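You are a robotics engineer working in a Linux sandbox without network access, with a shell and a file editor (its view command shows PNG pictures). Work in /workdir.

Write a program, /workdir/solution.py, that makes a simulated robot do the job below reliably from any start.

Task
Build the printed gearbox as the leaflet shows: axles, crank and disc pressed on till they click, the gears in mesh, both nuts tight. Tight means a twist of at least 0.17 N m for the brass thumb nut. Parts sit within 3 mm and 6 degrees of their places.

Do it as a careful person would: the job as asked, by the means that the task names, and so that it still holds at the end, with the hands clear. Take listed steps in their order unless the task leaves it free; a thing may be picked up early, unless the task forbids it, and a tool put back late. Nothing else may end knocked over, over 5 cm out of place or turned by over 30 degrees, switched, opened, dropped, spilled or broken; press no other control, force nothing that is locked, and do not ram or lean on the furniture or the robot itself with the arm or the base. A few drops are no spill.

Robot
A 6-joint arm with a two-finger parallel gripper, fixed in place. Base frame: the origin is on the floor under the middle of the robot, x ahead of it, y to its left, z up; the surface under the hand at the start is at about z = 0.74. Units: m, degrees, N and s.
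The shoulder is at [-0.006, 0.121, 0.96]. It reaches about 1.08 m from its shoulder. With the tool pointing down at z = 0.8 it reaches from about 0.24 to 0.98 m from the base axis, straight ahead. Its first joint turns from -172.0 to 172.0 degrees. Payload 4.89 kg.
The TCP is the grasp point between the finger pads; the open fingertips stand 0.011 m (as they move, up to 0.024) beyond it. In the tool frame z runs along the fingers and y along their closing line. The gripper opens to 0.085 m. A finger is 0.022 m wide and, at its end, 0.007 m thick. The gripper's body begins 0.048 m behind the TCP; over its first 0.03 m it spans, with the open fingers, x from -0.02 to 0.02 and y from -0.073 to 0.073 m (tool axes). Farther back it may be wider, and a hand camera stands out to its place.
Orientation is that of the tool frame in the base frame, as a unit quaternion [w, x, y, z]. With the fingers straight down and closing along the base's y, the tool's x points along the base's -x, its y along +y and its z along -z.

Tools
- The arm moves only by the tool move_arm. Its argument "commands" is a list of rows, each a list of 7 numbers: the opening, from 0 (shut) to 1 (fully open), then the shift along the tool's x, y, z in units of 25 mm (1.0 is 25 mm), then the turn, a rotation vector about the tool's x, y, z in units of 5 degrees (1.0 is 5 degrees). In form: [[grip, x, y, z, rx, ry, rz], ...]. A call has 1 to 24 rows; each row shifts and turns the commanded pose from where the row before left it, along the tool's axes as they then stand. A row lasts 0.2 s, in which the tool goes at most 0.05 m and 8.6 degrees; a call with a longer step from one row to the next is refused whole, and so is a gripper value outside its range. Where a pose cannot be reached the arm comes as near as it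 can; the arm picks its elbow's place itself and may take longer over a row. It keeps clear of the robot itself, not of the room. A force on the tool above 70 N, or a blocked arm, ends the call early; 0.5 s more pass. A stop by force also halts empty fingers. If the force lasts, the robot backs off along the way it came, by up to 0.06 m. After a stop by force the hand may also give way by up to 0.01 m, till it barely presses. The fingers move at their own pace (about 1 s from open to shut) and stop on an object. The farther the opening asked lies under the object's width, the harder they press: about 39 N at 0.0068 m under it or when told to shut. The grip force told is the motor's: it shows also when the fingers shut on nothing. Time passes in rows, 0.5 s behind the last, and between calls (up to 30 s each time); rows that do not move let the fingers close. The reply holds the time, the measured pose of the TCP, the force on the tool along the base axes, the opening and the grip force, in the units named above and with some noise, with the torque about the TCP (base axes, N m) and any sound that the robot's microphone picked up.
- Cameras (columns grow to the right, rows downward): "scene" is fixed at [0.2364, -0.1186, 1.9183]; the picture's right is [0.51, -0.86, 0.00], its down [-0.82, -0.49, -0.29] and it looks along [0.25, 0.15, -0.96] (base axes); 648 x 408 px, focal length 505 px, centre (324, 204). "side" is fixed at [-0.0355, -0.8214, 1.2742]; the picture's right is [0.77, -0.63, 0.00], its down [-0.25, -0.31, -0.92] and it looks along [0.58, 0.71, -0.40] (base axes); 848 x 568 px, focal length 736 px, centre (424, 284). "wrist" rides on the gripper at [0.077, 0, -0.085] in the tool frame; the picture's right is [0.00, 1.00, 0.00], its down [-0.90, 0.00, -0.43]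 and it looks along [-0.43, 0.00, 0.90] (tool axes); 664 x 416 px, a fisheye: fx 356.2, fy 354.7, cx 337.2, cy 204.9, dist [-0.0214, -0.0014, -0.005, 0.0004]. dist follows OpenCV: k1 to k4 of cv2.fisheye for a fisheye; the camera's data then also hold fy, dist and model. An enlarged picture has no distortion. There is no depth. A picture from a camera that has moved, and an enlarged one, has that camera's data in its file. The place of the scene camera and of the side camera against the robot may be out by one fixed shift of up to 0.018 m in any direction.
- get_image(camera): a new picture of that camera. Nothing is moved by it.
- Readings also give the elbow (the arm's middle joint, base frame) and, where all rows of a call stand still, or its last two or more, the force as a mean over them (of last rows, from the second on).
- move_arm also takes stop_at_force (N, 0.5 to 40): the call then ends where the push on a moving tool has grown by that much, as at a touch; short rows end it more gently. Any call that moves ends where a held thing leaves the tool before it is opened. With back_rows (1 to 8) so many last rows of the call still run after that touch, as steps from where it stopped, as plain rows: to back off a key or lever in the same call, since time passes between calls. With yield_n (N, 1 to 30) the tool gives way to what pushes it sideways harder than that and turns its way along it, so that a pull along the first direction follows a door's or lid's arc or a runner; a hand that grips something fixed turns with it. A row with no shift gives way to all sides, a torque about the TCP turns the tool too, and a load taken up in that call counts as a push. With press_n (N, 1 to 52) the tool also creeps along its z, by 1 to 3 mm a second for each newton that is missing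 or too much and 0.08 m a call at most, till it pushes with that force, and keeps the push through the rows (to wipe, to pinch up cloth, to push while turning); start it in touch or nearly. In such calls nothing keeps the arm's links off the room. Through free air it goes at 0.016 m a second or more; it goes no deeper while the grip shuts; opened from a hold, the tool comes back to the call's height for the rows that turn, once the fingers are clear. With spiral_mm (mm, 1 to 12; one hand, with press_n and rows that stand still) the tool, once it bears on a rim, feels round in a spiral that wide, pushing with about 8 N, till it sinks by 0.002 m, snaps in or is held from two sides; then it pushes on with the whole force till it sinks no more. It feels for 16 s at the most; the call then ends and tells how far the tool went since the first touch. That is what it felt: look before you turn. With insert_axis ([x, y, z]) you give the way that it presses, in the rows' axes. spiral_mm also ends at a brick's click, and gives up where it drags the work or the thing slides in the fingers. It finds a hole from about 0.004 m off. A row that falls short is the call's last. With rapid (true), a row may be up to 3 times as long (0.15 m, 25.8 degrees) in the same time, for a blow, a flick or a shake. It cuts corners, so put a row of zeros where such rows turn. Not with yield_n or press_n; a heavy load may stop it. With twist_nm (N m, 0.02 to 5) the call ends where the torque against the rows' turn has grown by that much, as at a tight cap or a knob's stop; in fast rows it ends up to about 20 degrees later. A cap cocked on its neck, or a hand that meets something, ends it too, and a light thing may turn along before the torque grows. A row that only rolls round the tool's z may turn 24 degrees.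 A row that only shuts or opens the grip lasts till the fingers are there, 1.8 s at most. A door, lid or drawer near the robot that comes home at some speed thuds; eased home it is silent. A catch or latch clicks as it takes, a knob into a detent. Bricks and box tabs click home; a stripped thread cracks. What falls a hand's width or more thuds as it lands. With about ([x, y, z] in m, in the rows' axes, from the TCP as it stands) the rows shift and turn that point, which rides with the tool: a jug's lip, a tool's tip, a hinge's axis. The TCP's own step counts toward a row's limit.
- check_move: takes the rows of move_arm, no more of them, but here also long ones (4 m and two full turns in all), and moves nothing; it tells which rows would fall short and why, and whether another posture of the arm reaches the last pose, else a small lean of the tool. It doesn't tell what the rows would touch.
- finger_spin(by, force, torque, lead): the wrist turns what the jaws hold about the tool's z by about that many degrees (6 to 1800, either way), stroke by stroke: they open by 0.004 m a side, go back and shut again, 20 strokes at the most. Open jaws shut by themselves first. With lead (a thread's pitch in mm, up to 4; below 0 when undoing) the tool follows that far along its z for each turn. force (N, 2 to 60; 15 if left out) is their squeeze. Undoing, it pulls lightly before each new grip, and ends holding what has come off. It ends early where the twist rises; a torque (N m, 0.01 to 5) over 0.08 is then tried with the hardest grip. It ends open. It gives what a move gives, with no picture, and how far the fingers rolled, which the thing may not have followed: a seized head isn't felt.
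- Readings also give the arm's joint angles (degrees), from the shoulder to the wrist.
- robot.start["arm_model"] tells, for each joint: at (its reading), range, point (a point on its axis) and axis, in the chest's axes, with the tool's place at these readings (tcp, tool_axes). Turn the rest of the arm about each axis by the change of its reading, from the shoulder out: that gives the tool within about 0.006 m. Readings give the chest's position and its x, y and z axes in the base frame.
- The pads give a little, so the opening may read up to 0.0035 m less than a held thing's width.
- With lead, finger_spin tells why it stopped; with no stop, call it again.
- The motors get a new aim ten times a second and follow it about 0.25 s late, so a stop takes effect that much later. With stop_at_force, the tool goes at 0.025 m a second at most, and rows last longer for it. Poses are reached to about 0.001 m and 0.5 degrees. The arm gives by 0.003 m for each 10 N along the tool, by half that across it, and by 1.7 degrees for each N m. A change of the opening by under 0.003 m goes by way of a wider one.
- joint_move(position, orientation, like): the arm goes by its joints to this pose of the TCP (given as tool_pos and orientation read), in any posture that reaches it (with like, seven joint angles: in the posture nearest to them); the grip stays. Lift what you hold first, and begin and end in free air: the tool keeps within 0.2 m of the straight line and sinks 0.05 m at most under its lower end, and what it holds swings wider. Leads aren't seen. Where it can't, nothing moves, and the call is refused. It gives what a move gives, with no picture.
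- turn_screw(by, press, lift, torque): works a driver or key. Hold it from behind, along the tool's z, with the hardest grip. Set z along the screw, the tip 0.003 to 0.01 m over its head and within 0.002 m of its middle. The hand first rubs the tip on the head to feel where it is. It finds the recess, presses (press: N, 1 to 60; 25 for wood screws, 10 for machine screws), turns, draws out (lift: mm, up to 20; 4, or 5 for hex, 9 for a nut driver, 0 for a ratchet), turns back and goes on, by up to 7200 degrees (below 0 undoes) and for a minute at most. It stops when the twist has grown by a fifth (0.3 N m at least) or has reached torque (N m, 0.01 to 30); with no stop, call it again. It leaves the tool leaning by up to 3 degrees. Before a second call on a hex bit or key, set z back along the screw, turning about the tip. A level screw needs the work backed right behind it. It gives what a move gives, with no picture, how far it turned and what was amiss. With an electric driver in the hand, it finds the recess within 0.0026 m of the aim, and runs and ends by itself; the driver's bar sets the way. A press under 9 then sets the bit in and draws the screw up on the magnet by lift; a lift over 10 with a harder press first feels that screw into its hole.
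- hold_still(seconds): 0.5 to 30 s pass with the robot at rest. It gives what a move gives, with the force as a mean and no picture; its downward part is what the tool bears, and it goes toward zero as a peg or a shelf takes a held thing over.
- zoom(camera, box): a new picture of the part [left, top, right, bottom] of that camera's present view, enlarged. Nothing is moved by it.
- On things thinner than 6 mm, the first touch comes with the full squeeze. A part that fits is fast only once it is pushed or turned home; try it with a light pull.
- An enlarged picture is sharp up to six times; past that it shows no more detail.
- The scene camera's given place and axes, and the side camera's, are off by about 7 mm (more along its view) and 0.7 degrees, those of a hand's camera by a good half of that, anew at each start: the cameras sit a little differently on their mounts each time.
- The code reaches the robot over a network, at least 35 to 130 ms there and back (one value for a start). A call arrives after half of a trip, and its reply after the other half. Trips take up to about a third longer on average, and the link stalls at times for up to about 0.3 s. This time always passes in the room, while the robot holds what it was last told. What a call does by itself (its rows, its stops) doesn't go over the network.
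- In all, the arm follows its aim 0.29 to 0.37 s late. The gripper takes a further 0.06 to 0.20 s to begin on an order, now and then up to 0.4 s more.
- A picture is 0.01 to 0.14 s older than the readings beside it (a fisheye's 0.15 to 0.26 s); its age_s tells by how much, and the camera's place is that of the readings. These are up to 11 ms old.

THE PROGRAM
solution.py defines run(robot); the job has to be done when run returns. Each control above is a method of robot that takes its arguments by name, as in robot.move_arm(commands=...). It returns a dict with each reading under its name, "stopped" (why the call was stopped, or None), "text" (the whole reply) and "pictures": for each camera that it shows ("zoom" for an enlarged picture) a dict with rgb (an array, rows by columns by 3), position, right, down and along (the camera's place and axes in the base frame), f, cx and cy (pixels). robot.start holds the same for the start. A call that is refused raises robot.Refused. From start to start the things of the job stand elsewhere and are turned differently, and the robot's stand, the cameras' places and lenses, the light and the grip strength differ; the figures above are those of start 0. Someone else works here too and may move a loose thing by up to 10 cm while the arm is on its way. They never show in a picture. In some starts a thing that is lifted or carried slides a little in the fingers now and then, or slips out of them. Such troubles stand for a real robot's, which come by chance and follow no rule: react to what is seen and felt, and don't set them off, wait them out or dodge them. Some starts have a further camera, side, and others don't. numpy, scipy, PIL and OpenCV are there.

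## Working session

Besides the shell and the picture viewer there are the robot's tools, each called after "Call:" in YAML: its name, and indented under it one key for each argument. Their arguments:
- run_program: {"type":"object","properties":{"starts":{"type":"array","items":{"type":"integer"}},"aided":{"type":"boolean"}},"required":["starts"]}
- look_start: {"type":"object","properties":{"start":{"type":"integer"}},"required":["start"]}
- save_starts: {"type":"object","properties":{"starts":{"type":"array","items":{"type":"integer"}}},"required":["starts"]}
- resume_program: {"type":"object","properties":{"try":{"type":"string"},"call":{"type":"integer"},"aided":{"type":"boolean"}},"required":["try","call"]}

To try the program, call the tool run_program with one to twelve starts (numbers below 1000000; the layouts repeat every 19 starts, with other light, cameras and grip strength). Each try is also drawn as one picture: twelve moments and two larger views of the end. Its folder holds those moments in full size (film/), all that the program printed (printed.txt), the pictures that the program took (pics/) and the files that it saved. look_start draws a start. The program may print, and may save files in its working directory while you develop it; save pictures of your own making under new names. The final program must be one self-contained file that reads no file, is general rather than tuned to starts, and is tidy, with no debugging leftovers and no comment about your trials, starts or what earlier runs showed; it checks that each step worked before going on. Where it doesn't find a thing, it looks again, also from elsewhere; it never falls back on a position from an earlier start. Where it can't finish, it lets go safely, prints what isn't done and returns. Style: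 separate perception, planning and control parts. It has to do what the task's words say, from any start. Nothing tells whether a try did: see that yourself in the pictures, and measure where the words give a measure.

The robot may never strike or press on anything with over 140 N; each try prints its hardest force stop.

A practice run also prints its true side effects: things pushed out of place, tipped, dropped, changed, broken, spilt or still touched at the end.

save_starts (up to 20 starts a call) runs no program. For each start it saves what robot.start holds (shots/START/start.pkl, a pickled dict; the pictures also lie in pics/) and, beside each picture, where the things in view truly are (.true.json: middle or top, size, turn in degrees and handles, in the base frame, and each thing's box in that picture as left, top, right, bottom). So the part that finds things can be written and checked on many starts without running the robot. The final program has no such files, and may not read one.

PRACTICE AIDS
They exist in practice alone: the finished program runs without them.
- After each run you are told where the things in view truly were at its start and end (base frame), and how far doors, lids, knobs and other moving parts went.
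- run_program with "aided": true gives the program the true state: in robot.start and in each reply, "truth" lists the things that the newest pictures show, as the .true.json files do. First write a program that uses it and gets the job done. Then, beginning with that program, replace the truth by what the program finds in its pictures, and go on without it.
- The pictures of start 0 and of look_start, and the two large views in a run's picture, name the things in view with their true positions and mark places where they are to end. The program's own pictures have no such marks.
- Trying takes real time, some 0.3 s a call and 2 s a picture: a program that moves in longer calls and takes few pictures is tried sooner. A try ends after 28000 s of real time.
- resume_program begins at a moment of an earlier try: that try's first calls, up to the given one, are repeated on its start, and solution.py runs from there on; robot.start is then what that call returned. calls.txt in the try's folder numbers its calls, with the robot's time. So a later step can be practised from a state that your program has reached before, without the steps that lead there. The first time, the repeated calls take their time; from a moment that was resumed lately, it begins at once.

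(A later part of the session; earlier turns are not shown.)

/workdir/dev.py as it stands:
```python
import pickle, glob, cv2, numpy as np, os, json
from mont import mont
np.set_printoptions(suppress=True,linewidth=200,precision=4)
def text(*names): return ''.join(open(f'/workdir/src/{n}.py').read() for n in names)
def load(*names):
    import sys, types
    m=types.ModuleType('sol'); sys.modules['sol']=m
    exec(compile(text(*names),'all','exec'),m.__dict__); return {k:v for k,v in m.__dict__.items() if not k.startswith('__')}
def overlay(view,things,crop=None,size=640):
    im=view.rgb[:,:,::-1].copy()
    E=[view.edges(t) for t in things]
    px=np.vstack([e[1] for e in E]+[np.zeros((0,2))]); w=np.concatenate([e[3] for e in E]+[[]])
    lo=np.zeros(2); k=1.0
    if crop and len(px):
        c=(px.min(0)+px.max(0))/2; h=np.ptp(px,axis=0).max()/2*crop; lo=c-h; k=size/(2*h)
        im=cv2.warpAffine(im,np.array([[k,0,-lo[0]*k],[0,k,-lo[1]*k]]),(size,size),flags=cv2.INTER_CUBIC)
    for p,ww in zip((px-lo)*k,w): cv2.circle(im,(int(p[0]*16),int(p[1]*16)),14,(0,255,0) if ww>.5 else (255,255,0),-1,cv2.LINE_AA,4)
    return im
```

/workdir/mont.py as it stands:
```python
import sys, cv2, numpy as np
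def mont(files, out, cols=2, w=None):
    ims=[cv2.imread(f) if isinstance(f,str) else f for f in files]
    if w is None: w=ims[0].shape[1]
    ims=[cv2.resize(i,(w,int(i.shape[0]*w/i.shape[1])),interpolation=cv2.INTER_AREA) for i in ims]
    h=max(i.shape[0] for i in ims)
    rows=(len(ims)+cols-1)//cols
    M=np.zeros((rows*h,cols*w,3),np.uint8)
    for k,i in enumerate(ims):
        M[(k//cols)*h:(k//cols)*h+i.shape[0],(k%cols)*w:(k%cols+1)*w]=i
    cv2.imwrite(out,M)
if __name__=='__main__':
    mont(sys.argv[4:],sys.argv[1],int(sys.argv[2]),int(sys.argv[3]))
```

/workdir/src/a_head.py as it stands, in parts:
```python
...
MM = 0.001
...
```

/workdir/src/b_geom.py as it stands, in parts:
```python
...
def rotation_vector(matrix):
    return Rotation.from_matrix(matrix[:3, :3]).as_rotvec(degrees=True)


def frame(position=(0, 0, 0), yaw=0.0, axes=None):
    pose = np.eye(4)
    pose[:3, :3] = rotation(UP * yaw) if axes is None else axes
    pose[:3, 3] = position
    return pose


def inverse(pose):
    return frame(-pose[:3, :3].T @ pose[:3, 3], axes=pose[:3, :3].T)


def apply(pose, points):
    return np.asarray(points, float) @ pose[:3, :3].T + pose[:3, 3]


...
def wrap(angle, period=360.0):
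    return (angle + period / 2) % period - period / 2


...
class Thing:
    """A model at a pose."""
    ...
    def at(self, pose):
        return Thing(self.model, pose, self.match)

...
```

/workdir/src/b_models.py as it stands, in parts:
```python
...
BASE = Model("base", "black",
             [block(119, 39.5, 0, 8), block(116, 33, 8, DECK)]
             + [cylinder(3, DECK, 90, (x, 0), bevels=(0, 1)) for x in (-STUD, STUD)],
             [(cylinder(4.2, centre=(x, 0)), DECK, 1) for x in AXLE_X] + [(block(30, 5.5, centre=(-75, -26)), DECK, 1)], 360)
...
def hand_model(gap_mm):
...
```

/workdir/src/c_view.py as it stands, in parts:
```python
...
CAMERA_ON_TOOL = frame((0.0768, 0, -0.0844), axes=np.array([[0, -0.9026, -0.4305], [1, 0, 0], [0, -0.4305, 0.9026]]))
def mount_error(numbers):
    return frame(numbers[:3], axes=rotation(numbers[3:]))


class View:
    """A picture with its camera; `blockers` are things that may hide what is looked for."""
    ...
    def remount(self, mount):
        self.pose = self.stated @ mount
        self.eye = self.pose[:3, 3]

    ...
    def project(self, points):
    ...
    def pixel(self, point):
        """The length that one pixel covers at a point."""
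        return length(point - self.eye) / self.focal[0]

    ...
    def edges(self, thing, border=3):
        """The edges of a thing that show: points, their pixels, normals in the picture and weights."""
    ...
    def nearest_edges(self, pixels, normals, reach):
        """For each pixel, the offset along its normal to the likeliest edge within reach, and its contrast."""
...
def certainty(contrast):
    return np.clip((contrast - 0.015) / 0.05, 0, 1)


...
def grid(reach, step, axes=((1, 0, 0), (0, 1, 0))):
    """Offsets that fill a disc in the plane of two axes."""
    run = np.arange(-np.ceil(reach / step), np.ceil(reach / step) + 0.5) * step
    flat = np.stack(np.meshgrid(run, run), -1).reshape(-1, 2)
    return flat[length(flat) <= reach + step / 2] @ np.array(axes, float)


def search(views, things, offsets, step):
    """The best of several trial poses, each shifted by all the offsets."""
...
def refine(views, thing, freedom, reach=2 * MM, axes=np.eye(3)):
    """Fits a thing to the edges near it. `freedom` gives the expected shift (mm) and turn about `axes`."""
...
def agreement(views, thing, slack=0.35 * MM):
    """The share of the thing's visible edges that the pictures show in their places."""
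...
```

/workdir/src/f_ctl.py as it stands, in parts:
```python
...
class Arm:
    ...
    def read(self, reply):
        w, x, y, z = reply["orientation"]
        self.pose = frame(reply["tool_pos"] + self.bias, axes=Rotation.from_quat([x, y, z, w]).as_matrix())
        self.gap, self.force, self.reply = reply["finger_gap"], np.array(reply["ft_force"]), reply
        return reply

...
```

Call:
run_program:
  starts: [10,11,12,13,14,15,16,17,18]
  aided: true

```text
start 10: the program ran to its end; ended at 60 s after 37 calls; force stops 0; side effects: none; picture: runs/011_start10/film.png
truly, at the start (base frame, m): gearbox base middle [0.652, 0.046, 0.785], turned -90.0 degrees; short spacer middle [0.579, 0.453, 0.744], turned -172.0 degrees; medium spacer middle [0.772, 0.107, 0.749], turned 6.0 degrees; long spacer middle [0.786, 0.053, 0.753], turned 6.0 degrees; medium spacer middle [0.492, 0.54, 0.749], turned -119.0 degrees; short spacer middle [0.724, 0.175, 0.744], turned 81.0 degrees; orange tall pinion middle [0.539, 0.025, 0.773], turned -7.0 degrees; blue double gear middle [0.668, -0.183, 0.755], turned -88.0 degrees; green double gear middle [0.626, -0.309, 0.755], turned 97.0 degrees; red output gear middle [0.812, -0.028, 0.759], turned 157.0 degrees; bridge bar middle [0.778, -0.235, 0.762], turned -90.0 degrees; bridge pillar middle [0.502, 0.24, 0.763], turned -124.0 degrees; bridge pillar middle [0.789, 0.162, 0.763], turned -89.0 degrees; steel axle middle [0.766, 0.445, 0.781], turned -90.0 degrees; steel axle middle [0.766, 0.385, 0.781], turned -90.0 degrees; steel axle middle [0.766, 0.325, 0.781], turned -90.0 degrees
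truly, at the end (base frame, m): gearbox base middle [0.652, 0.046, 0.785], turned -90.0 degrees; short spacer middle [0.579, 0.453, 0.744], turned -172.0 degrees; medium spacer middle [0.772, 0.107, 0.749], turned 6.0 degrees; long spacer middle [0.786, 0.053, 0.753], turned 6.0 degrees; medium spacer middle [0.492, 0.54, 0.749], turned -119.0 degrees; short spacer middle [0.724, 0.175, 0.744], turned 81.0 degrees; orange tall pinion middle [0.539, 0.025, 0.773], turned -7.0 degrees; blue double gear middle [0.668, -0.183, 0.755], turned -88.0 degrees; green double gear middle [0.626, -0.309, 0.755], turned 97.0 degrees; red output gear middle [0.812, -0.028, 0.759], turned 157.0 degrees; bridge bar middle [0.778, -0.235, 0.762], turned -90.0 degrees; bridge pillar middle [0.502, 0.24, 0.763], turned -124.0 degrees; bridge pillar middle [0.789, 0.162, 0.763], turned -89.0 degrees; steel axle middle [0.766, 0.445, 0.781], turned -90.0 degrees; steel axle middle [0.766, 0.385, 0.781], turned -90.0 degrees; steel axle middle [0.766, 0.325, 0.781], turned -90.0 degrees

start 11: the program ran to its end; ended at 59 s after 37 calls; force stops 0; side effects: none; picture: runs/011_start11/film.png
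truly, at the start (base frame, m): gearbox base middle [0.479, -0.024, 0.785], turned -5.0 degrees; short spacer middle [0.454, 0.255, 0.744], turned 94.0 degrees; medium spacer middle [0.563, 0.405, 0.755], turned -74.0 degrees; long spacer middle [0.722, 0.099, 0.753], turned -4.0 degrees; medium spacer middle [0.751, 0.035, 0.749], turned 120.0 degrees; short spacer middle [0.739, 0.141, 0.744], turned 25.0 degrees; orange tall pinion middle [0.831, -0.279, 0.773], turned 71.0 degrees; blue double gear middle [0.57, -0.171, 0.755], turned -47.0 degrees; green double gear middle [0.578, -0.309, 0.755], turned -102.0 degrees; red output gear middle [0.903, -0.224, 0.759], turned -25.0 degrees; bridge bar middle [0.728, -0.235, 0.762], turned -90.0 degrees; bridge pillar middle [0.677, 0.251, 0.769], turned 31.0 degrees; bridge pillar middle [0.606, 0.487, 0.769], turned 111.0 degrees; steel axle middle [0.716, 0.445, 0.781], turned -90.0 degrees; steel axle middle [0.716, 0.385, 0.781], turned -90.0 degrees; steel axle middle [0.716, 0.325, 0.781], turned -90.0 degrees
truly, at the end (base frame, m): gearbox base middle [0.479, -0.024, 0.785], turned -5.0 degrees; short spacer middle [0.454, 0.255, 0.744], turned 94.0 degrees; medium spacer middle [0.563, 0.405, 0.755], turned -74.0 degrees; long spacer middle [0.722, 0.099, 0.753], turned -4.0 degrees; medium spacer middle [0.751, 0.035, 0.749], turned 120.0 degrees; short spacer middle [0.739, 0.141, 0.744], turned 25.0 degrees; orange tall pinion middle [0.831, -0.279, 0.773], turned 71.0 degrees; blue double gear middle [0.57, -0.171, 0.755], turned -47.0 degrees; green double gear middle [0.578, -0.309, 0.755], turned -102.0 degrees; red output gear middle [0.903, -0.224, 0.759], turned -25.0 degrees; bridge bar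 middle [0.728, -0.235, 0.762], turned -90.0 degrees; bridge pillar middle [0.677, 0.251, 0.769], turned 31.0 degrees; bridge pillar middle [0.606, 0.487, 0.769], turned 111.0 degrees; steel axle middle [0.716, 0.445, 0.781], turned -90.0 degrees; steel axle middle [0.716, 0.385, 0.781], turned -90.0 degrees; steel axle middle [0.716, 0.325, 0.781], turned -90.0 degrees

start 12: the program ran to its end; ended at 53 s after 37 calls; force stops 0; side effects: none; picture: runs/011_start12/film.png
truly, at the start (base frame, m): gearbox base middle [0.712, 0.111, 0.785], turned -90.0 degrees; short spacer middle [0.66, 0.598, 0.744], turned 172.0 degrees; medium spacer middle [0.663, 0.413, 0.755], turned -15.0 degrees; long spacer middle [0.633, 0.226, 0.753], turned -111.0 degrees; medium spacer middle [0.579, 0.159, 0.749], turned -44.0 degrees; short spacer middle [0.74, 0.58, 0.744], turned 116.0 degrees; orange tall pinion middle [0.583, -0.008, 0.773], turned -164.0 degrees; blue double gear middle [0.584, -0.329, 0.749], turned 97.0 degrees; green double gear middle [0.847, 0.113, 0.749], turned 62.0 degrees; red output gear middle [0.867, 0.014, 0.759], turned 64.0 degrees; bridge bar middle [0.828, -0.185, 0.762], turned -90.0 degrees; bridge pillar middle [0.786, 0.276, 0.769], turned -56.0 degrees; bridge pillar middle [0.95, 0.394, 0.763], turned -48.0 degrees; steel axle middle [0.816, 0.495, 0.781], turned -90.0 degrees; steel axle middle [0.816, 0.435, 0.781], turned -90.0 degrees; steel axle middle [0.816, 0.375, 0.781], turned -90.0 degrees
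truly, at the end (base frame, m): gearbox base middle [0.712, 0.111, 0.785], turned -90.0 degrees; short spacer middle [0.66, 0.598, 0.744], turned 172.0 degrees; medium spacer middle [0.663, 0.413, 0.755], turned -15.0 degrees; long spacer middle [0.633, 0.226, 0.753], turned -111.0 degrees; medium spacer middle [0.579, 0.159, 0.749], turned -44.0 degrees; short spacer middle [0.74, 0.58, 0.744], turned 116.0 degrees; orange tall pinion middle [0.583, -0.008, 0.773], turned -164.0 degrees; blue double gear middle [0.584, -0.329, 0.749], turned 97.0 degrees; green double gear middle [0.847, 0.113, 0.749], turned 62.0 degrees; red output gear middle [0.867, 0.014, 0.759], turned 64.0 degrees; bridge bar middle [0.828, -0.185, 0.762], turned -90.0 degrees; bridge pillar middle [0.786, 0.276, 0.769], turned -56.0 degrees; bridge pillar middle [0.95, 0.394, 0.763], turned -48.0 degrees; steel axle middle [0.816, 0.495, 0.781], turned -90.0 degrees; steel axle middle [0.816, 0.435, 0.781], turned -90.0 degrees; steel axle middle [0.816, 0.375, 0.781], turned -90.0 degrees

start 13: the program ran to its end; ended at 55 s after 37 calls; force stops 0; side effects: none; picture: runs/011_start13/film.png
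truly, at the start (base frame, m): gearbox base middle [0.624, 0.17, 0.785], turned -89.0 degrees; short spacer middle [0.596, 0.481, 0.75], turned 93.0 degrees; medium spacer middle [0.78, 0.28, 0.749], turned -148.0 degrees; long spacer middle [0.55, 0.435, 0.759], turned -139.0 degrees; medium spacer middle [0.787, 0.327, 0.749], turned 176.0 degrees; short spacer middle [0.725, 0.254, 0.744], turned -25.0 degrees; orange tall pinion middle [0.658, -0.153, 0.779], turned 115.0 degrees; blue double gear middle [0.833, -0.137, 0.749], turned 133.0 degrees; green double gear middle [0.392, -0.149, 0.749], turned -59.0 degrees; red output gear middle [0.667, -0.083, 0.765], turned -6.0 degrees; bridge bar middle [0.728, -0.135, 0.762], turned -90.0 degrees; bridge pillar middle [0.549, 0.207, 0.763], turned 21.0 degrees; bridge pillar middle [0.555, 0.396, 0.769], turned -121.0 degrees; steel axle middle [0.716, 0.545, 0.781], turned -90.0 degrees; steel axle middle [0.716, 0.485, 0.781], turned -90.0 degrees; steel axle middle [0.716, 0.425, 0.781], turned -90.0 degrees
truly, at the end (base frame, m): gearbox base middle [0.624, 0.17, 0.785], turned -89.0 degrees; short spacer middle [0.596, 0.481, 0.75], turned 93.0 degrees; medium spacer middle [0.78, 0.28, 0.749], turned -148.0 degrees; long spacer middle [0.55, 0.435, 0.759], turned -139.0 degrees; medium spacer middle [0.787, 0.327, 0.749], turned 176.0 degrees; short spacer middle [0.725, 0.254, 0.744], turned -25.0 degrees; orange tall pinion middle [0.658, -0.153, 0.779], turned 115.0 degrees; blue double gear middle [0.833, -0.137, 0.749], turned 133.0 degrees; green double gear middle [0.392, -0.149, 0.749], turned -59.0 degrees; red output gear middle [0.667, -0.083, 0.765], turned -6.0 degrees; bridge bar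 middle [0.728, -0.135, 0.762], turned -90.0 degrees; bridge pillar middle [0.549, 0.207, 0.763], turned 21.0 degrees; bridge pillar middle [0.555, 0.396, 0.769], turned -121.0 degrees; steel axle middle [0.716, 0.545, 0.781], turned -90.0 degrees; steel axle middle [0.716, 0.485, 0.781], turned -90.0 degrees; steel axle middle [0.716, 0.425, 0.781], turned -90.0 degrees

start 14: the program ran to its end; ended at 53 s after 37 calls; force stops 0; side effects: none; picture: runs/011_start14/film.png
truly, at the start (base frame, m): gearbox base middle [0.686, 0.098, 0.785], turned -90.0 degrees; short spacer middle [0.585, 0.408, 0.75], turned -175.0 degrees; medium spacer middle [0.771, 0.546, 0.755], turned 126.0 degrees; long spacer middle [0.78, 0.595, 0.753], turned 32.0 degrees; medium spacer middle [0.981, 0.376, 0.749], turned -94.0 degrees; short spacer middle [0.721, 0.417, 0.75], turned -148.0 degrees; orange tall pinion middle [0.667, -0.065, 0.779], turned -52.0 degrees; blue double gear middle [0.703, -0.275, 0.755], turned -90.0 degrees; green double gear middle [0.52, -0.075, 0.749], turned -109.0 degrees; red output gear middle [0.522, -0.258, 0.759], turned 81.0 degrees; bridge bar middle [0.778, -0.185, 0.762], turned -90.0 degrees; bridge pillar middle [0.922, 0.371, 0.763], turned 100.0 degrees; bridge pillar middle [0.631, 0.283, 0.769], turned -70.0 degrees; steel axle middle [0.748, 0.507, 0.781], turned -89.0 degrees; steel axle middle [0.75, 0.447, 0.781], turned -89.0 degrees; steel axle middle [0.751, 0.387, 0.781], turned -89.0 degrees
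truly, at the end (base frame, m): gearbox base middle [0.686, 0.098, 0.785], turned -90.0 degrees; short spacer middle [0.585, 0.408, 0.75], turned -175.0 degrees; medium spacer middle [0.771, 0.546, 0.755], turned 126.0 degrees; long spacer middle [0.78, 0.595, 0.753], turned 32.0 degrees; medium spacer middle [0.981, 0.376, 0.749], turned -94.0 degrees; short spacer middle [0.721, 0.417, 0.75], turned -148.0 degrees; orange tall pinion middle [0.667, -0.065, 0.779], turned -52.0 degrees; blue double gear middle [0.703, -0.275, 0.755], turned -90.0 degrees; green double gear middle [0.52, -0.075, 0.749], turned -109.0 degrees; red output gear middle [0.522, -0.258, 0.759], turned 81.0 degrees; bridge bar middle [0.778, -0.185, 0.762], turned -90.0 degrees; bridge pillar middle [0.922, 0.371, 0.763], turned 100.0 degrees; bridge pillar middle [0.631, 0.283, 0.769], turned -70.0 degrees; steel axle middle [0.748, 0.507, 0.781], turned -89.0 degrees; steel axle middle [0.75, 0.447, 0.781], turned -89.0 degrees; steel axle middle [0.751, 0.387, 0.781], turned -89.0 degrees

start 15: the program ran to its end; ended at 56 s after 37 calls; force stops 0; side effects: none; picture: runs/011_start15/film.png
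truly, at the start (base frame, m): gearbox base middle [0.668, 0.06, 0.785], turned -90.0 degrees; short spacer middle [0.573, 0.214, 0.744], turned -12.0 degrees; medium spacer middle [0.578, 0.099, 0.749], turned 126.0 degrees; long spacer middle [0.476, 0.397, 0.753], turned -127.0 degrees; medium spacer middle [0.807, 0.525, 0.749], turned -46.0 degrees; short spacer middle [0.94, 0.398, 0.744], turned 178.0 degrees; orange tall pinion middle [0.828, 0.024, 0.773], turned 61.0 degrees; blue double gear middle [0.922, -0.184, 0.749], turned 161.0 degrees; green double gear middle [0.492, -0.169, 0.749], turned -147.0 degrees; red output gear middle [0.669, -0.277, 0.765], turned -80.0 degrees; bridge bar middle [0.778, -0.235, 0.762], turned -90.0 degrees; bridge pillar middle [0.838, 0.231, 0.763], turned 176.0 degrees; bridge pillar middle [0.544, 0.491, 0.763], turned 80.0 degrees; steel axle middle [0.766, 0.445, 0.781], turned -90.0 degrees; steel axle middle [0.766, 0.385, 0.781], turned -90.0 degrees; steel axle middle [0.766, 0.325, 0.781], turned -90.0 degrees
truly, at the end (base frame, m): gearbox base middle [0.668, 0.06, 0.785], turned -90.0 degrees; short spacer middle [0.573, 0.214, 0.744], turned -12.0 degrees; medium spacer middle [0.578, 0.099, 0.749], turned 126.0 degrees; long spacer middle [0.476, 0.397, 0.753], turned -127.0 degrees; medium spacer middle [0.807, 0.525, 0.749], turned -46.0 degrees; short spacer middle [0.94, 0.398, 0.744], turned 178.0 degrees; orange tall pinion middle [0.828, 0.024, 0.773], turned 61.0 degrees; blue double gear middle [0.922, -0.184, 0.749], turned 161.0 degrees; green double gear middle [0.492, -0.169, 0.749], turned -147.0 degrees; red output gear middle [0.669, -0.277, 0.765], turned -80.0 degrees; bridge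 bar middle [0.778, -0.235, 0.762], turned -90.0 degrees; bridge pillar middle [0.838, 0.231, 0.763], turned 176.0 degrees; bridge pillar middle [0.544, 0.491, 0.763], turned 80.0 degrees; steel axle middle [0.766, 0.445, 0.781], turned -90.0 degrees; steel axle middle [0.766, 0.385, 0.781], turned -90.0 degrees; steel axle middle [0.766, 0.325, 0.781], turned -90.0 degrees

start 16: the program ran to its end; ended at 57 s after 37 calls; force stops 0; side effects: none; picture: runs/011_start16/film.png
truly, at the start (base frame, m): gearbox base middle [0.47, 0.0, 0.785], turned -41.0 degrees; short spacer middle [0.365, 0.332, 0.744], turned 169.0 degrees; medium spacer middle [0.739, 0.082, 0.749], turned -163.0 degrees; long spacer middle [0.701, 0.175, 0.759], turned -74.0 degrees; medium spacer middle [0.592, 0.432, 0.755], turned 64.0 degrees; short spacer middle [0.877, 0.309, 0.744], turned -178.0 degrees; orange tall pinion middle [0.694, -0.08, 0.773], turned -105.0 degrees; blue double gear middle [0.419, -0.294, 0.749], turned -83.0 degrees; green double gear middle [0.588, -0.381, 0.755], turned -123.0 degrees; red output gear middle [0.825, -0.268, 0.759], turned -46.0 degrees; bridge bar middle [0.678, -0.285, 0.762], turned -90.0 degrees; bridge pillar middle [0.54, 0.181, 0.769], turned -72.0 degrees; bridge pillar middle [0.643, 0.368, 0.769], turned -116.0 degrees; steel axle middle [0.674, 0.397, 0.781], turned -89.0 degrees; steel axle middle [0.675, 0.337, 0.781], turned -89.0 degrees; steel axle middle [0.676, 0.277, 0.781], turned -89.0 degrees
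truly, at the end (base frame, m): gearbox base middle [0.47, 0.0, 0.785], turned -41.0 degrees; short spacer middle [0.365, 0.332, 0.744], turned 169.0 degrees; medium spacer middle [0.739, 0.082, 0.749], turned -163.0 degrees; long spacer middle [0.701, 0.175, 0.759], turned -74.0 degrees; medium spacer middle [0.592, 0.432, 0.755], turned 64.0 degrees; short spacer middle [0.877, 0.309, 0.744], turned -178.0 degrees; orange tall pinion middle [0.694, -0.08, 0.773], turned -105.0 degrees; blue double gear middle [0.419, -0.294, 0.749], turned -83.0 degrees; green double gear middle [0.588, -0.381, 0.755], turned -123.0 degrees; red output gear middle [0.825, -0.268, 0.759], turned -46.0 degrees; bridge bar middle [0.678, -0.285, 0.762], turned -90.0 degrees; bridge pillar middle [0.54, 0.181, 0.769], turned -72.0 degrees; bridge pillar middle [0.643, 0.368, 0.769], turned -116.0 degrees; steel axle middle [0.674, 0.397, 0.781], turned -89.0 degrees; steel axle middle [0.675, 0.337, 0.781], turned -89.0 degrees; steel axle middle [0.676, 0.277, 0.781], turned -89.0 degrees

start 17: the program ran to its end; ended at 57 s after 37 calls; force stops 0; side effects: none; picture: runs/011_start17/film.png
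truly, at the start (base frame, m): gearbox base middle [0.636, 0.017, 0.785], turned 100.0 degrees; short spacer middle [0.869, 0.325, 0.744], turned 170.0 degrees; medium spacer middle [1.011, 0.394, 0.749], turned -148.0 degrees; long spacer middle [0.6, 0.403, 0.753], turned 37.0 degrees; medium spacer middle [0.58, 0.285, 0.749], turned 157.0 degrees; short spacer middle [0.726, 0.266, 0.75], turned -147.0 degrees; orange tall pinion middle [0.52, -0.331, 0.773], turned 124.0 degrees; blue double gear middle [0.764, -0.288, 0.755], turned -96.0 degrees; green double gear middle [0.522, -0.131, 0.749], turned 35.0 degrees; red output gear middle [0.832, 0.051, 0.759], turned -27.0 degrees; bridge bar middle [0.828, -0.285, 0.762], turned -90.0 degrees; bridge pillar middle [0.52, 0.154, 0.763], turned -130.0 degrees; bridge pillar middle [0.937, 0.346, 0.763], turned 80.0 degrees; steel axle middle [0.816, 0.395, 0.781], turned -90.0 degrees; steel axle middle [0.816, 0.335, 0.781], turned -90.0 degrees; steel axle middle [0.816, 0.275, 0.781], turned -90.0 degrees
truly, at the end (base frame, m): gearbox base middle [0.636, 0.017, 0.785], turned 100.0 degrees; short spacer middle [0.869, 0.325, 0.744], turned 170.0 degrees; medium spacer middle [1.011, 0.394, 0.749], turned -148.0 degrees; long spacer middle [0.6, 0.403, 0.753], turned 37.0 degrees; medium spacer middle [0.58, 0.285, 0.749], turned 157.0 degrees; short spacer middle [0.726, 0.266, 0.75], turned -147.0 degrees; orange tall pinion middle [0.52, -0.331, 0.773], turned 124.0 degrees; blue double gear middle [0.764, -0.288, 0.755], turned -96.0 degrees; green double gear middle [0.522, -0.131, 0.749], turned 35.0 degrees; red output gear middle [0.832, 0.051, 0.759], turned -27.0 degrees; bridge bar middle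 [0.828, -0.285, 0.762], turned -90.0 degrees; bridge pillar middle [0.52, 0.154, 0.763], turned -130.0 degrees; bridge pillar middle [0.937, 0.346, 0.763], turned 80.0 degrees; steel axle middle [0.816, 0.395, 0.781], turned -90.0 degrees; steel axle middle [0.816, 0.335, 0.781], turned -90.0 degrees; steel axle middle [0.816, 0.275, 0.781], turned -90.0 degrees

start 18: the program ran to its end; ended at 57 s after 37 calls; force stops 0; side effects: none; picture: runs/011_start18/film.png
truly, at the start (base frame, m): gearbox base middle [0.541, 0.049, 0.785], turned -167.0 degrees; short spacer middle [0.663, 0.33, 0.75], turned -88.0 degrees; medium spacer middle [0.816, -0.024, 0.749], turned 92.0 degrees; long spacer middle [0.602, 0.175, 0.759], turned -107.0 degrees; medium spacer middle [0.74, 0.242, 0.755], turned -105.0 degrees; short spacer middle [0.536, 0.154, 0.744], turned -21.0 degrees; orange tall pinion middle [0.645, -0.475, 0.773], turned 154.0 degrees; blue double gear middle [0.742, -0.046, 0.749], turned -49.0 degrees; green double gear middle [0.669, -0.179, 0.755], turned -13.0 degrees; red output gear middle [0.514, -0.194, 0.759], turned 153.0 degrees; bridge bar middle [0.778, -0.285, 0.762], turned -90.0 degrees; bridge pillar middle [0.559, 0.327, 0.763], turned -127.0 degrees; bridge pillar middle [0.709, 0.495, 0.763], turned 3.0 degrees; steel axle middle [0.766, 0.395, 0.781], turned -90.0 degrees; steel axle middle [0.766, 0.335, 0.781], turned -90.0 degrees; steel axle middle [0.766, 0.275, 0.781], turned -90.0 degrees
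truly, at the end (base frame, m): gearbox base middle [0.541, 0.049, 0.785], turned -167.0 degrees; short spacer middle [0.663, 0.33, 0.75], turned -88.0 degrees; medium spacer middle [0.816, -0.024, 0.749], turned 92.0 degrees; long spacer middle [0.602, 0.175, 0.759], turned -107.0 degrees; medium spacer middle [0.74, 0.242, 0.755], turned -105.0 degrees; short spacer middle [0.536, 0.154, 0.744], turned -21.0 degrees; orange tall pinion middle [0.645, -0.475, 0.773], turned 154.0 degrees; blue double gear middle [0.742, -0.046, 0.749], turned -49.0 degrees; green double gear middle [0.669, -0.179, 0.755], turned -13.0 degrees; red output gear middle [0.514, -0.194, 0.759], turned 153.0 degrees; bridge bar middle [0.778, -0.285, 0.762], turned -90.0 degrees; bridge pillar middle [0.559, 0.327, 0.763], turned -127.0 degrees; bridge pillar middle [0.709, 0.495, 0.763], turned 3.0 degrees; steel axle middle [0.766, 0.395, 0.781], turned -90.0 degrees; steel axle middle [0.766, 0.335, 0.781], turned -90.0 degrees; steel axle middle [0.766, 0.275, 0.781], turned -90.0 degrees
```

```bash
cd /workdir && cat > sv.py <<'EOF'
from dev import *
import sys
def logof(k): return pickle.load(open(glob.glob(f'/workdir/runs/01[01]_start{k}/log.pkl')[0],'rb'))
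if __name__=='__main__':
    L=logof(int(sys.argv[1]))
    mont([e['rgb'][:,:,::-1].copy() for e in L['log'] if e['tag']==sys.argv[2]],'v/a.png',3,664 if sys.argv[2]=='survey' else 500)
EOF
python sv.py 1 survey
```

```text
(no output)
```

View /workdir/v/a.png

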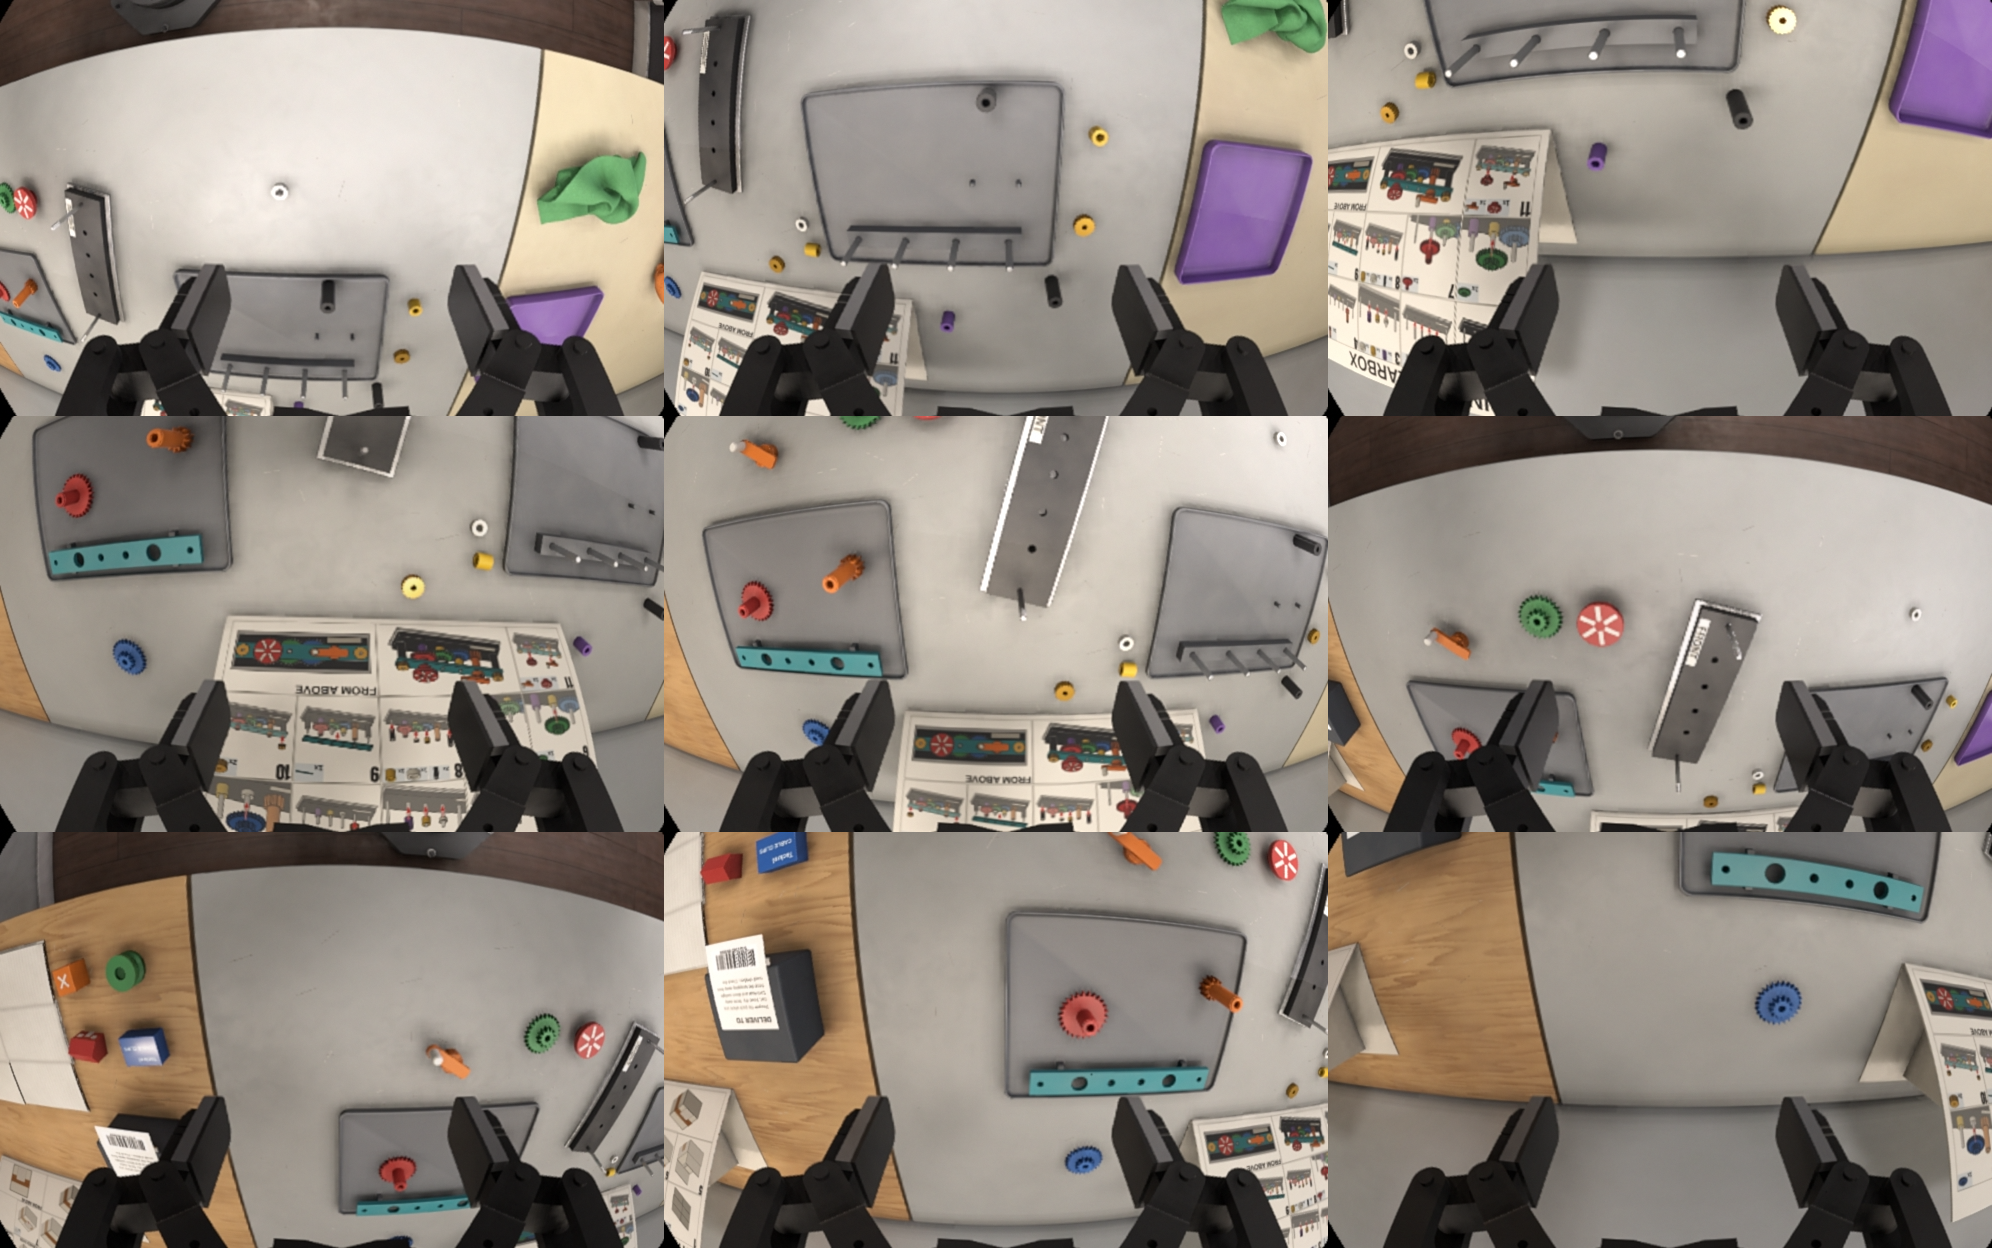

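```bash
cd /workdir && cat >> src/c_view.py <<'EOF'


def calibrate(views, base):
    """The error of the camera's mount, and the base, from pictures of the base taken from many sides."""
    def assume(numbers):
        for view in views:
            view.remount(mount_error(numbers[4:]))
        return base.at(frame(numbers[:3], numbers[3]))

    def misses(numbers):
        pose = assume(numbers).pose
        return np.concatenate([((view.project(apply(pose, points)) - pixels) * normals).sum(1) * weights
                               for view, (points, pixels, normals, weights) in zip(views, seen)]
                              + [numbers[4:7] / (5 * MM), numbers[7:] / 0.4])

    numbers = np.r_[base.position, base.yaw, np.zeros(6)]
    for reach in (5, 4, 3, 2, 1.2, 0.8, 0.6, 0.6):
        guess, seen = assume(numbers), []
        for view in views:
            points, pixels, normals, weights = view.edges(guess)
            offsets, contrast = view.nearest_edges(pixels, normals, max(2.0, reach * MM / view.pixel(guess.middle)))
            seen.append((apply(inverse(guess.pose), points), pixels + normals * offsets[:, None], normals,
                         (weights > 0.5) * certainty(contrast)))
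        numbers = least_squares(misses, numbers, loss="cauchy", f_scale=0.6 * reach,
                                x_scale=[MM] * 3 + [0.1] + [MM] * 3 + [0.1] * 3).x
    base = assume(numbers)
    base.match = agreement(views, base)
    return mount_error(numbers[4:]), base
EOF
cat > sv.py <<'EOF'
from dev import *
import sys,time
G=load(*[os.path.basename(f)[:-3] for f in sorted(glob.glob('/workdir/src/[a-e]*.py'))]); globals().update(G)
MODELS={m.name:m for m in G.values() if isinstance(m,Model)}
def logof(k): return pickle.load(open(glob.glob(f'/workdir/runs/01[01]_start{k}/log.pkl')[0],'rb'))
def mk(e,mount=np.eye(4)):
    S=e['stated']; v=View(dict(rgb=e['rgb'],right=S[:3,0],down=S[:3,1],along=S[:3,2],position=S[:3,3],f=e['focal'][0],fy=e['focal'][1],cx=e['centre'][0]+.5,cy=e['centre'][1]+.5,dist=e.get('dist')),mount)
    v.blockers=[Thing(hand_model(round(e['gap']/MM)),S@inverse(CAMERA_ON_TOOL))]; return v
def truth(k):
    T={}
    for g in glob.glob(f'/workdir/shots/{k}/pics/*.true.json'):
        d=json.load(open(g)); d=d if isinstance(d,list) else d.get('things',d)
        for t in d: T[(t['name'],tuple(t['centre']))]=t
    return list(T.values())
EOF
cat > t20.py <<'EOF'
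from sv import *
out={}
for k in range(19):
    L=logof(k); b=[t for t in L['truth'] if t['name']=='gearbox base'][0]; t0=time.time()
    V=[mk(e) for e in L['log'] if e['tag']=='cal']
    base=Thing(BASE,frame((b['centre'][0]+.003,b['centre'][1]-.002,.74),b['yaw']+1))
    m,B=calibrate(V,base); out[k]=(m,B.pose)
    pv=np.array([(refine([v],B,[5,5,0,0,0,0],1*MM).position-B.position)[:2]*1000 for v in V])
    print(k,((B.position-[*b['centre'][:2],.74])*1000).round(1),round(wrap(B.yaw-b['yaw']),1),(m[:3,3]*1000).round(1),rotation_vector(m).round(2),round(B.match,2),abs(pv).max().round(2),round(time.time()-t0,1))
pickle.dump(out,open('cal010.pkl','wb'))
EOF
python t20.py; python -c "
from sv import *
print(truth(0)[0]); print(logof(0)['truth'][0])"
```

```text
0 [ 1.7 -0.9 -6.7] 0.1 [-5.2  0.   6.1] [-0.37  0.78  0.44] 0.33 0.79 3.0
1 [ 0.2 -1.  -1.3] -0.2 [ -1.   -1.7 -10.2] [ 0.18 -0.   -0.28] 0.87 0.31 2.2
2 [-0.   0.5 -1. ] 0.1 [ 3.4  3.  -2.2] [0.31 0.04 0.42] 0.87 0.35 1.8
3 [ 0.5  1.6 -1.2] 0.2 [ 2.7 -0.1 -4.7] [-0.21  0.13 -0.3 ] 0.89 0.25 2.1
4 [ 0.5 -0.8 -1.5] -0.3 [ -2.6   0.9 -10.4] [0.07 0.02 0.21] 0.9 0.32 2.2
5 [ 0.5  0.7 -1.1] 0.4 [-3.7  1.5 -3.5] [-0.04  0.32 -0.23] 0.9 0.18 1.8
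6 [ 1.  -0.1 -1.2] 0.3 [-2.6  2.9 -1.8] [-0.33  0.   -0.11] 0.9 0.31 1.7
7 [ 0.7 -0.8 -0.6] -0.3 [ 1.7  1.4 -1.6] [-0.26 -0.03 -0.34] 0.81 0.41 2.0
8 [ 0.4  0.4 -1.1] 0.2 [ 5.4 -1.4  3. ] [-0.24  0.3  -0.12] 0.81 0.7 2.8
9 [-0.7 -0.1 -1.3] -0.3 [0.4 1.7 3.8] [ 0.37 -0.04 -0.02] 0.89 0.27 2.1
10 [-0.3 -0.6 -0.8] -0.0 [-1.5 -0.1 -6.5] [-0.36 -0.26 -0.13] 0.88 0.21 2.0
11 [-0.3  0.9 -1.3] -0.4 [5.9 2.5 3.1] [0.32 0.11 0.04] 0.9 0.15 2.1
12 [-0.2 -0.6 -0.4] -0.0 [-2.2 -2.7 -1. ] [-0.23  0.44  0.18] 0.86 0.45 1.9
13 [ 1.1 -0.8 -1.1] -0.5 [0.5 1.  7.5] [-0.    0.07  0.15] 0.84 0.46 2.0
14 [-0.9 -0.2 -0.7] 0.5 [ 2.4  0.9 -7.9] [ 0.09 -0.05  0.55] 0.87 0.27 2.0
15 [-1.   0.6 -0.5] 0.0 [ 3.1  0.7 -9.1] [-0.3   0.04 -0.02] 0.89 0.16 1.9
16 [ 0.6 -0.6 -1. ] 0.1 [ 1.3  0.2 -0.3] [-0.19  0.34 -0.35] 0.88 0.27 1.7
17 [-0.8  0.4 -0.8] -0.2 [3.7 2.4 0.6] [-0.06 -0.33 -0.16] 0.86 0.26 2.4
18 [ 0.9  0.1 -0.5] -0.2 [4.2 4.3 3. ] [ 0.16 -0.52 -0.1 ] 0.91 0.34 2.1
{'name': 'gearbox base', 'centre': [0.403, -0.026, 0.785], 'size': [0.24, 0.08, 0.09], 'yaw': 21.0, 'tilt': 0, 'foot_top_z': [0.74, 0.83], 'box': [294, 219, 344, 328]}
{'name': 'gearbox base', 'centre': [0.403, -0.026, 0.785], 'size': [0.24, 0.08, 0.09], 'yaw': 21.0, 'tilt': 0, 'foot_top_z': [0.74, 0.83]}
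```

```bash
cd /workdir && python - <<'EOF'
s=open('src/c_view.py').read()
old=s[s.index("    numbers = np.r_[base.position, base.yaw, np.zeros(6)]"):s.index("        numbers = least_squares(misses")]
new='''    numbers = np.r_[base.position, base.yaw, np.zeros(6)]
    trials = [base.at(frame(base.position, base.yaw + turn)) for turn in (-1.5, 0, 1.5)]
    for stage, reach in enumerate((1.5, 2, 1.5, 1, 0.6, 0.6)):
        common, seen = assume(numbers), []
        for view in views:
            guess = common
            if stage == 0:
                guess = refine([view], search([view], trials, grid(12 * MM, MM), MM), (2, 2, 6, 0, 0, 1))
            points, pixels, normals, weights = view.edges(guess)
            offsets, contrast = view.nearest_edges(pixels, normals, max(2.0, reach * MM / view.pixel(guess.middle)))
            seen.append((apply(inverse(guess.pose), points), pixels + normals * offsets[:, None], normals,
                         (weights > 0.5) * certainty(contrast)))
'''
open('src/c_view.py','w').write(s.replace(old,new))
EOF
python t20.py; python - <<'EOF'
from sv import *
C=pickle.load(open('cal010.pkl','rb')); ims=[]
for k in (8,13):
    V=[mk(e,C[k][0]) for e in logof(k)['log'] if e['tag']=='cal']
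    ims+=[overlay(v,[Thing(BASE,C[k][1])]) for v in V[::3]]
mont(ims,'v/a.png',3,560)
EOF
```

```text
0 [-0.9  0.2 -1.1] -0.0 [-1.1  3.1  5.9] [-0.33 -0.32  0.07] 0.9 0.25 4.6
1 [ 0.2 -1.  -1.3] -0.2 [ -1.   -1.7 -10.2] [ 0.18 -0.   -0.28] 0.87 0.31 2.3
2 [-0.   0.5 -1. ] 0.1 [ 3.4  3.  -2.2] [0.31 0.04 0.41] 0.87 0.36 2.2
3 [ 0.5  1.6 -1.2] 0.2 [ 2.7 -0.1 -4.7] [-0.21  0.13 -0.3 ] 0.89 0.25 2.2
4 [ 0.5 -0.8 -1.5] -0.3 [ -2.6   0.9 -10.4] [0.07 0.02 0.21] 0.9 0.32 2.2
5 [ 0.5  0.7 -1.1] 0.4 [-3.7  1.5 -3.5] [-0.04  0.32 -0.23] 0.9 0.18 2.1
6 [ 1.  -0.1 -1.2] 0.3 [-2.6  2.9 -1.8] [-0.33  0.   -0.11] 0.9 0.31 2.4
7 [ 0.7 -0.8 -0.6] -0.3 [ 1.7  1.4 -1.6] [-0.26 -0.04 -0.34] 0.81 0.41 2.4
8 [ 0.4  0.4 -1.2] 0.2 [ 5.4 -1.5  3.1] [-0.26  0.31 -0.11] 0.81 0.72 3.1
9 [-0.7 -0.1 -1.3] -0.3 [0.4 1.7 3.8] [ 0.38 -0.04 -0.02] 0.89 0.27 3.2
10 [-0.3 -0.6 -0.8] -0.0 [-1.5 -0.1 -6.5] [-0.36 -0.26 -0.13] 0.88 0.21 3.1
11 [-0.3  0.9 -1.3] -0.4 [5.9 2.5 3.1] [0.32 0.11 0.04] 0.9 0.15 2.7
12 [-0.2 -0.6 -0.4] -0.0 [-2.2 -2.7 -1. ] [-0.23  0.44  0.18] 0.86 0.45 2.2
13 [ 1.1 -0.8 -1. ] -0.5 [0.5 1.  7.5] [-0.    0.07  0.15] 0.83 0.46 2.3
14 [-0.9 -0.2 -0.7] 0.5 [ 2.3  0.9 -7.9] [ 0.09 -0.05  0.55] 0.87 0.27 2.3
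15 [-1.   0.6 -0.5] 0.0 [ 3.1  0.7 -9.1] [-0.3   0.04 -0.02] 0.89 0.16 2.2
16 [ 0.6 -0.6 -1. ] 0.1 [ 1.3  0.2 -0.3] [-0.19  0.34 -0.35] 0.88 0.27 2.2
17 [-0.8  0.4 -0.8] -0.2 [3.7 2.4 0.5] [-0.06 -0.33 -0.16] 0.86 0.26 2.3
18 [ 0.9  0.1 -0.6] -0.2 [4.2 4.3 3. ] [ 0.16 -0.52 -0.1 ] 0.91 0.34 2.2
```

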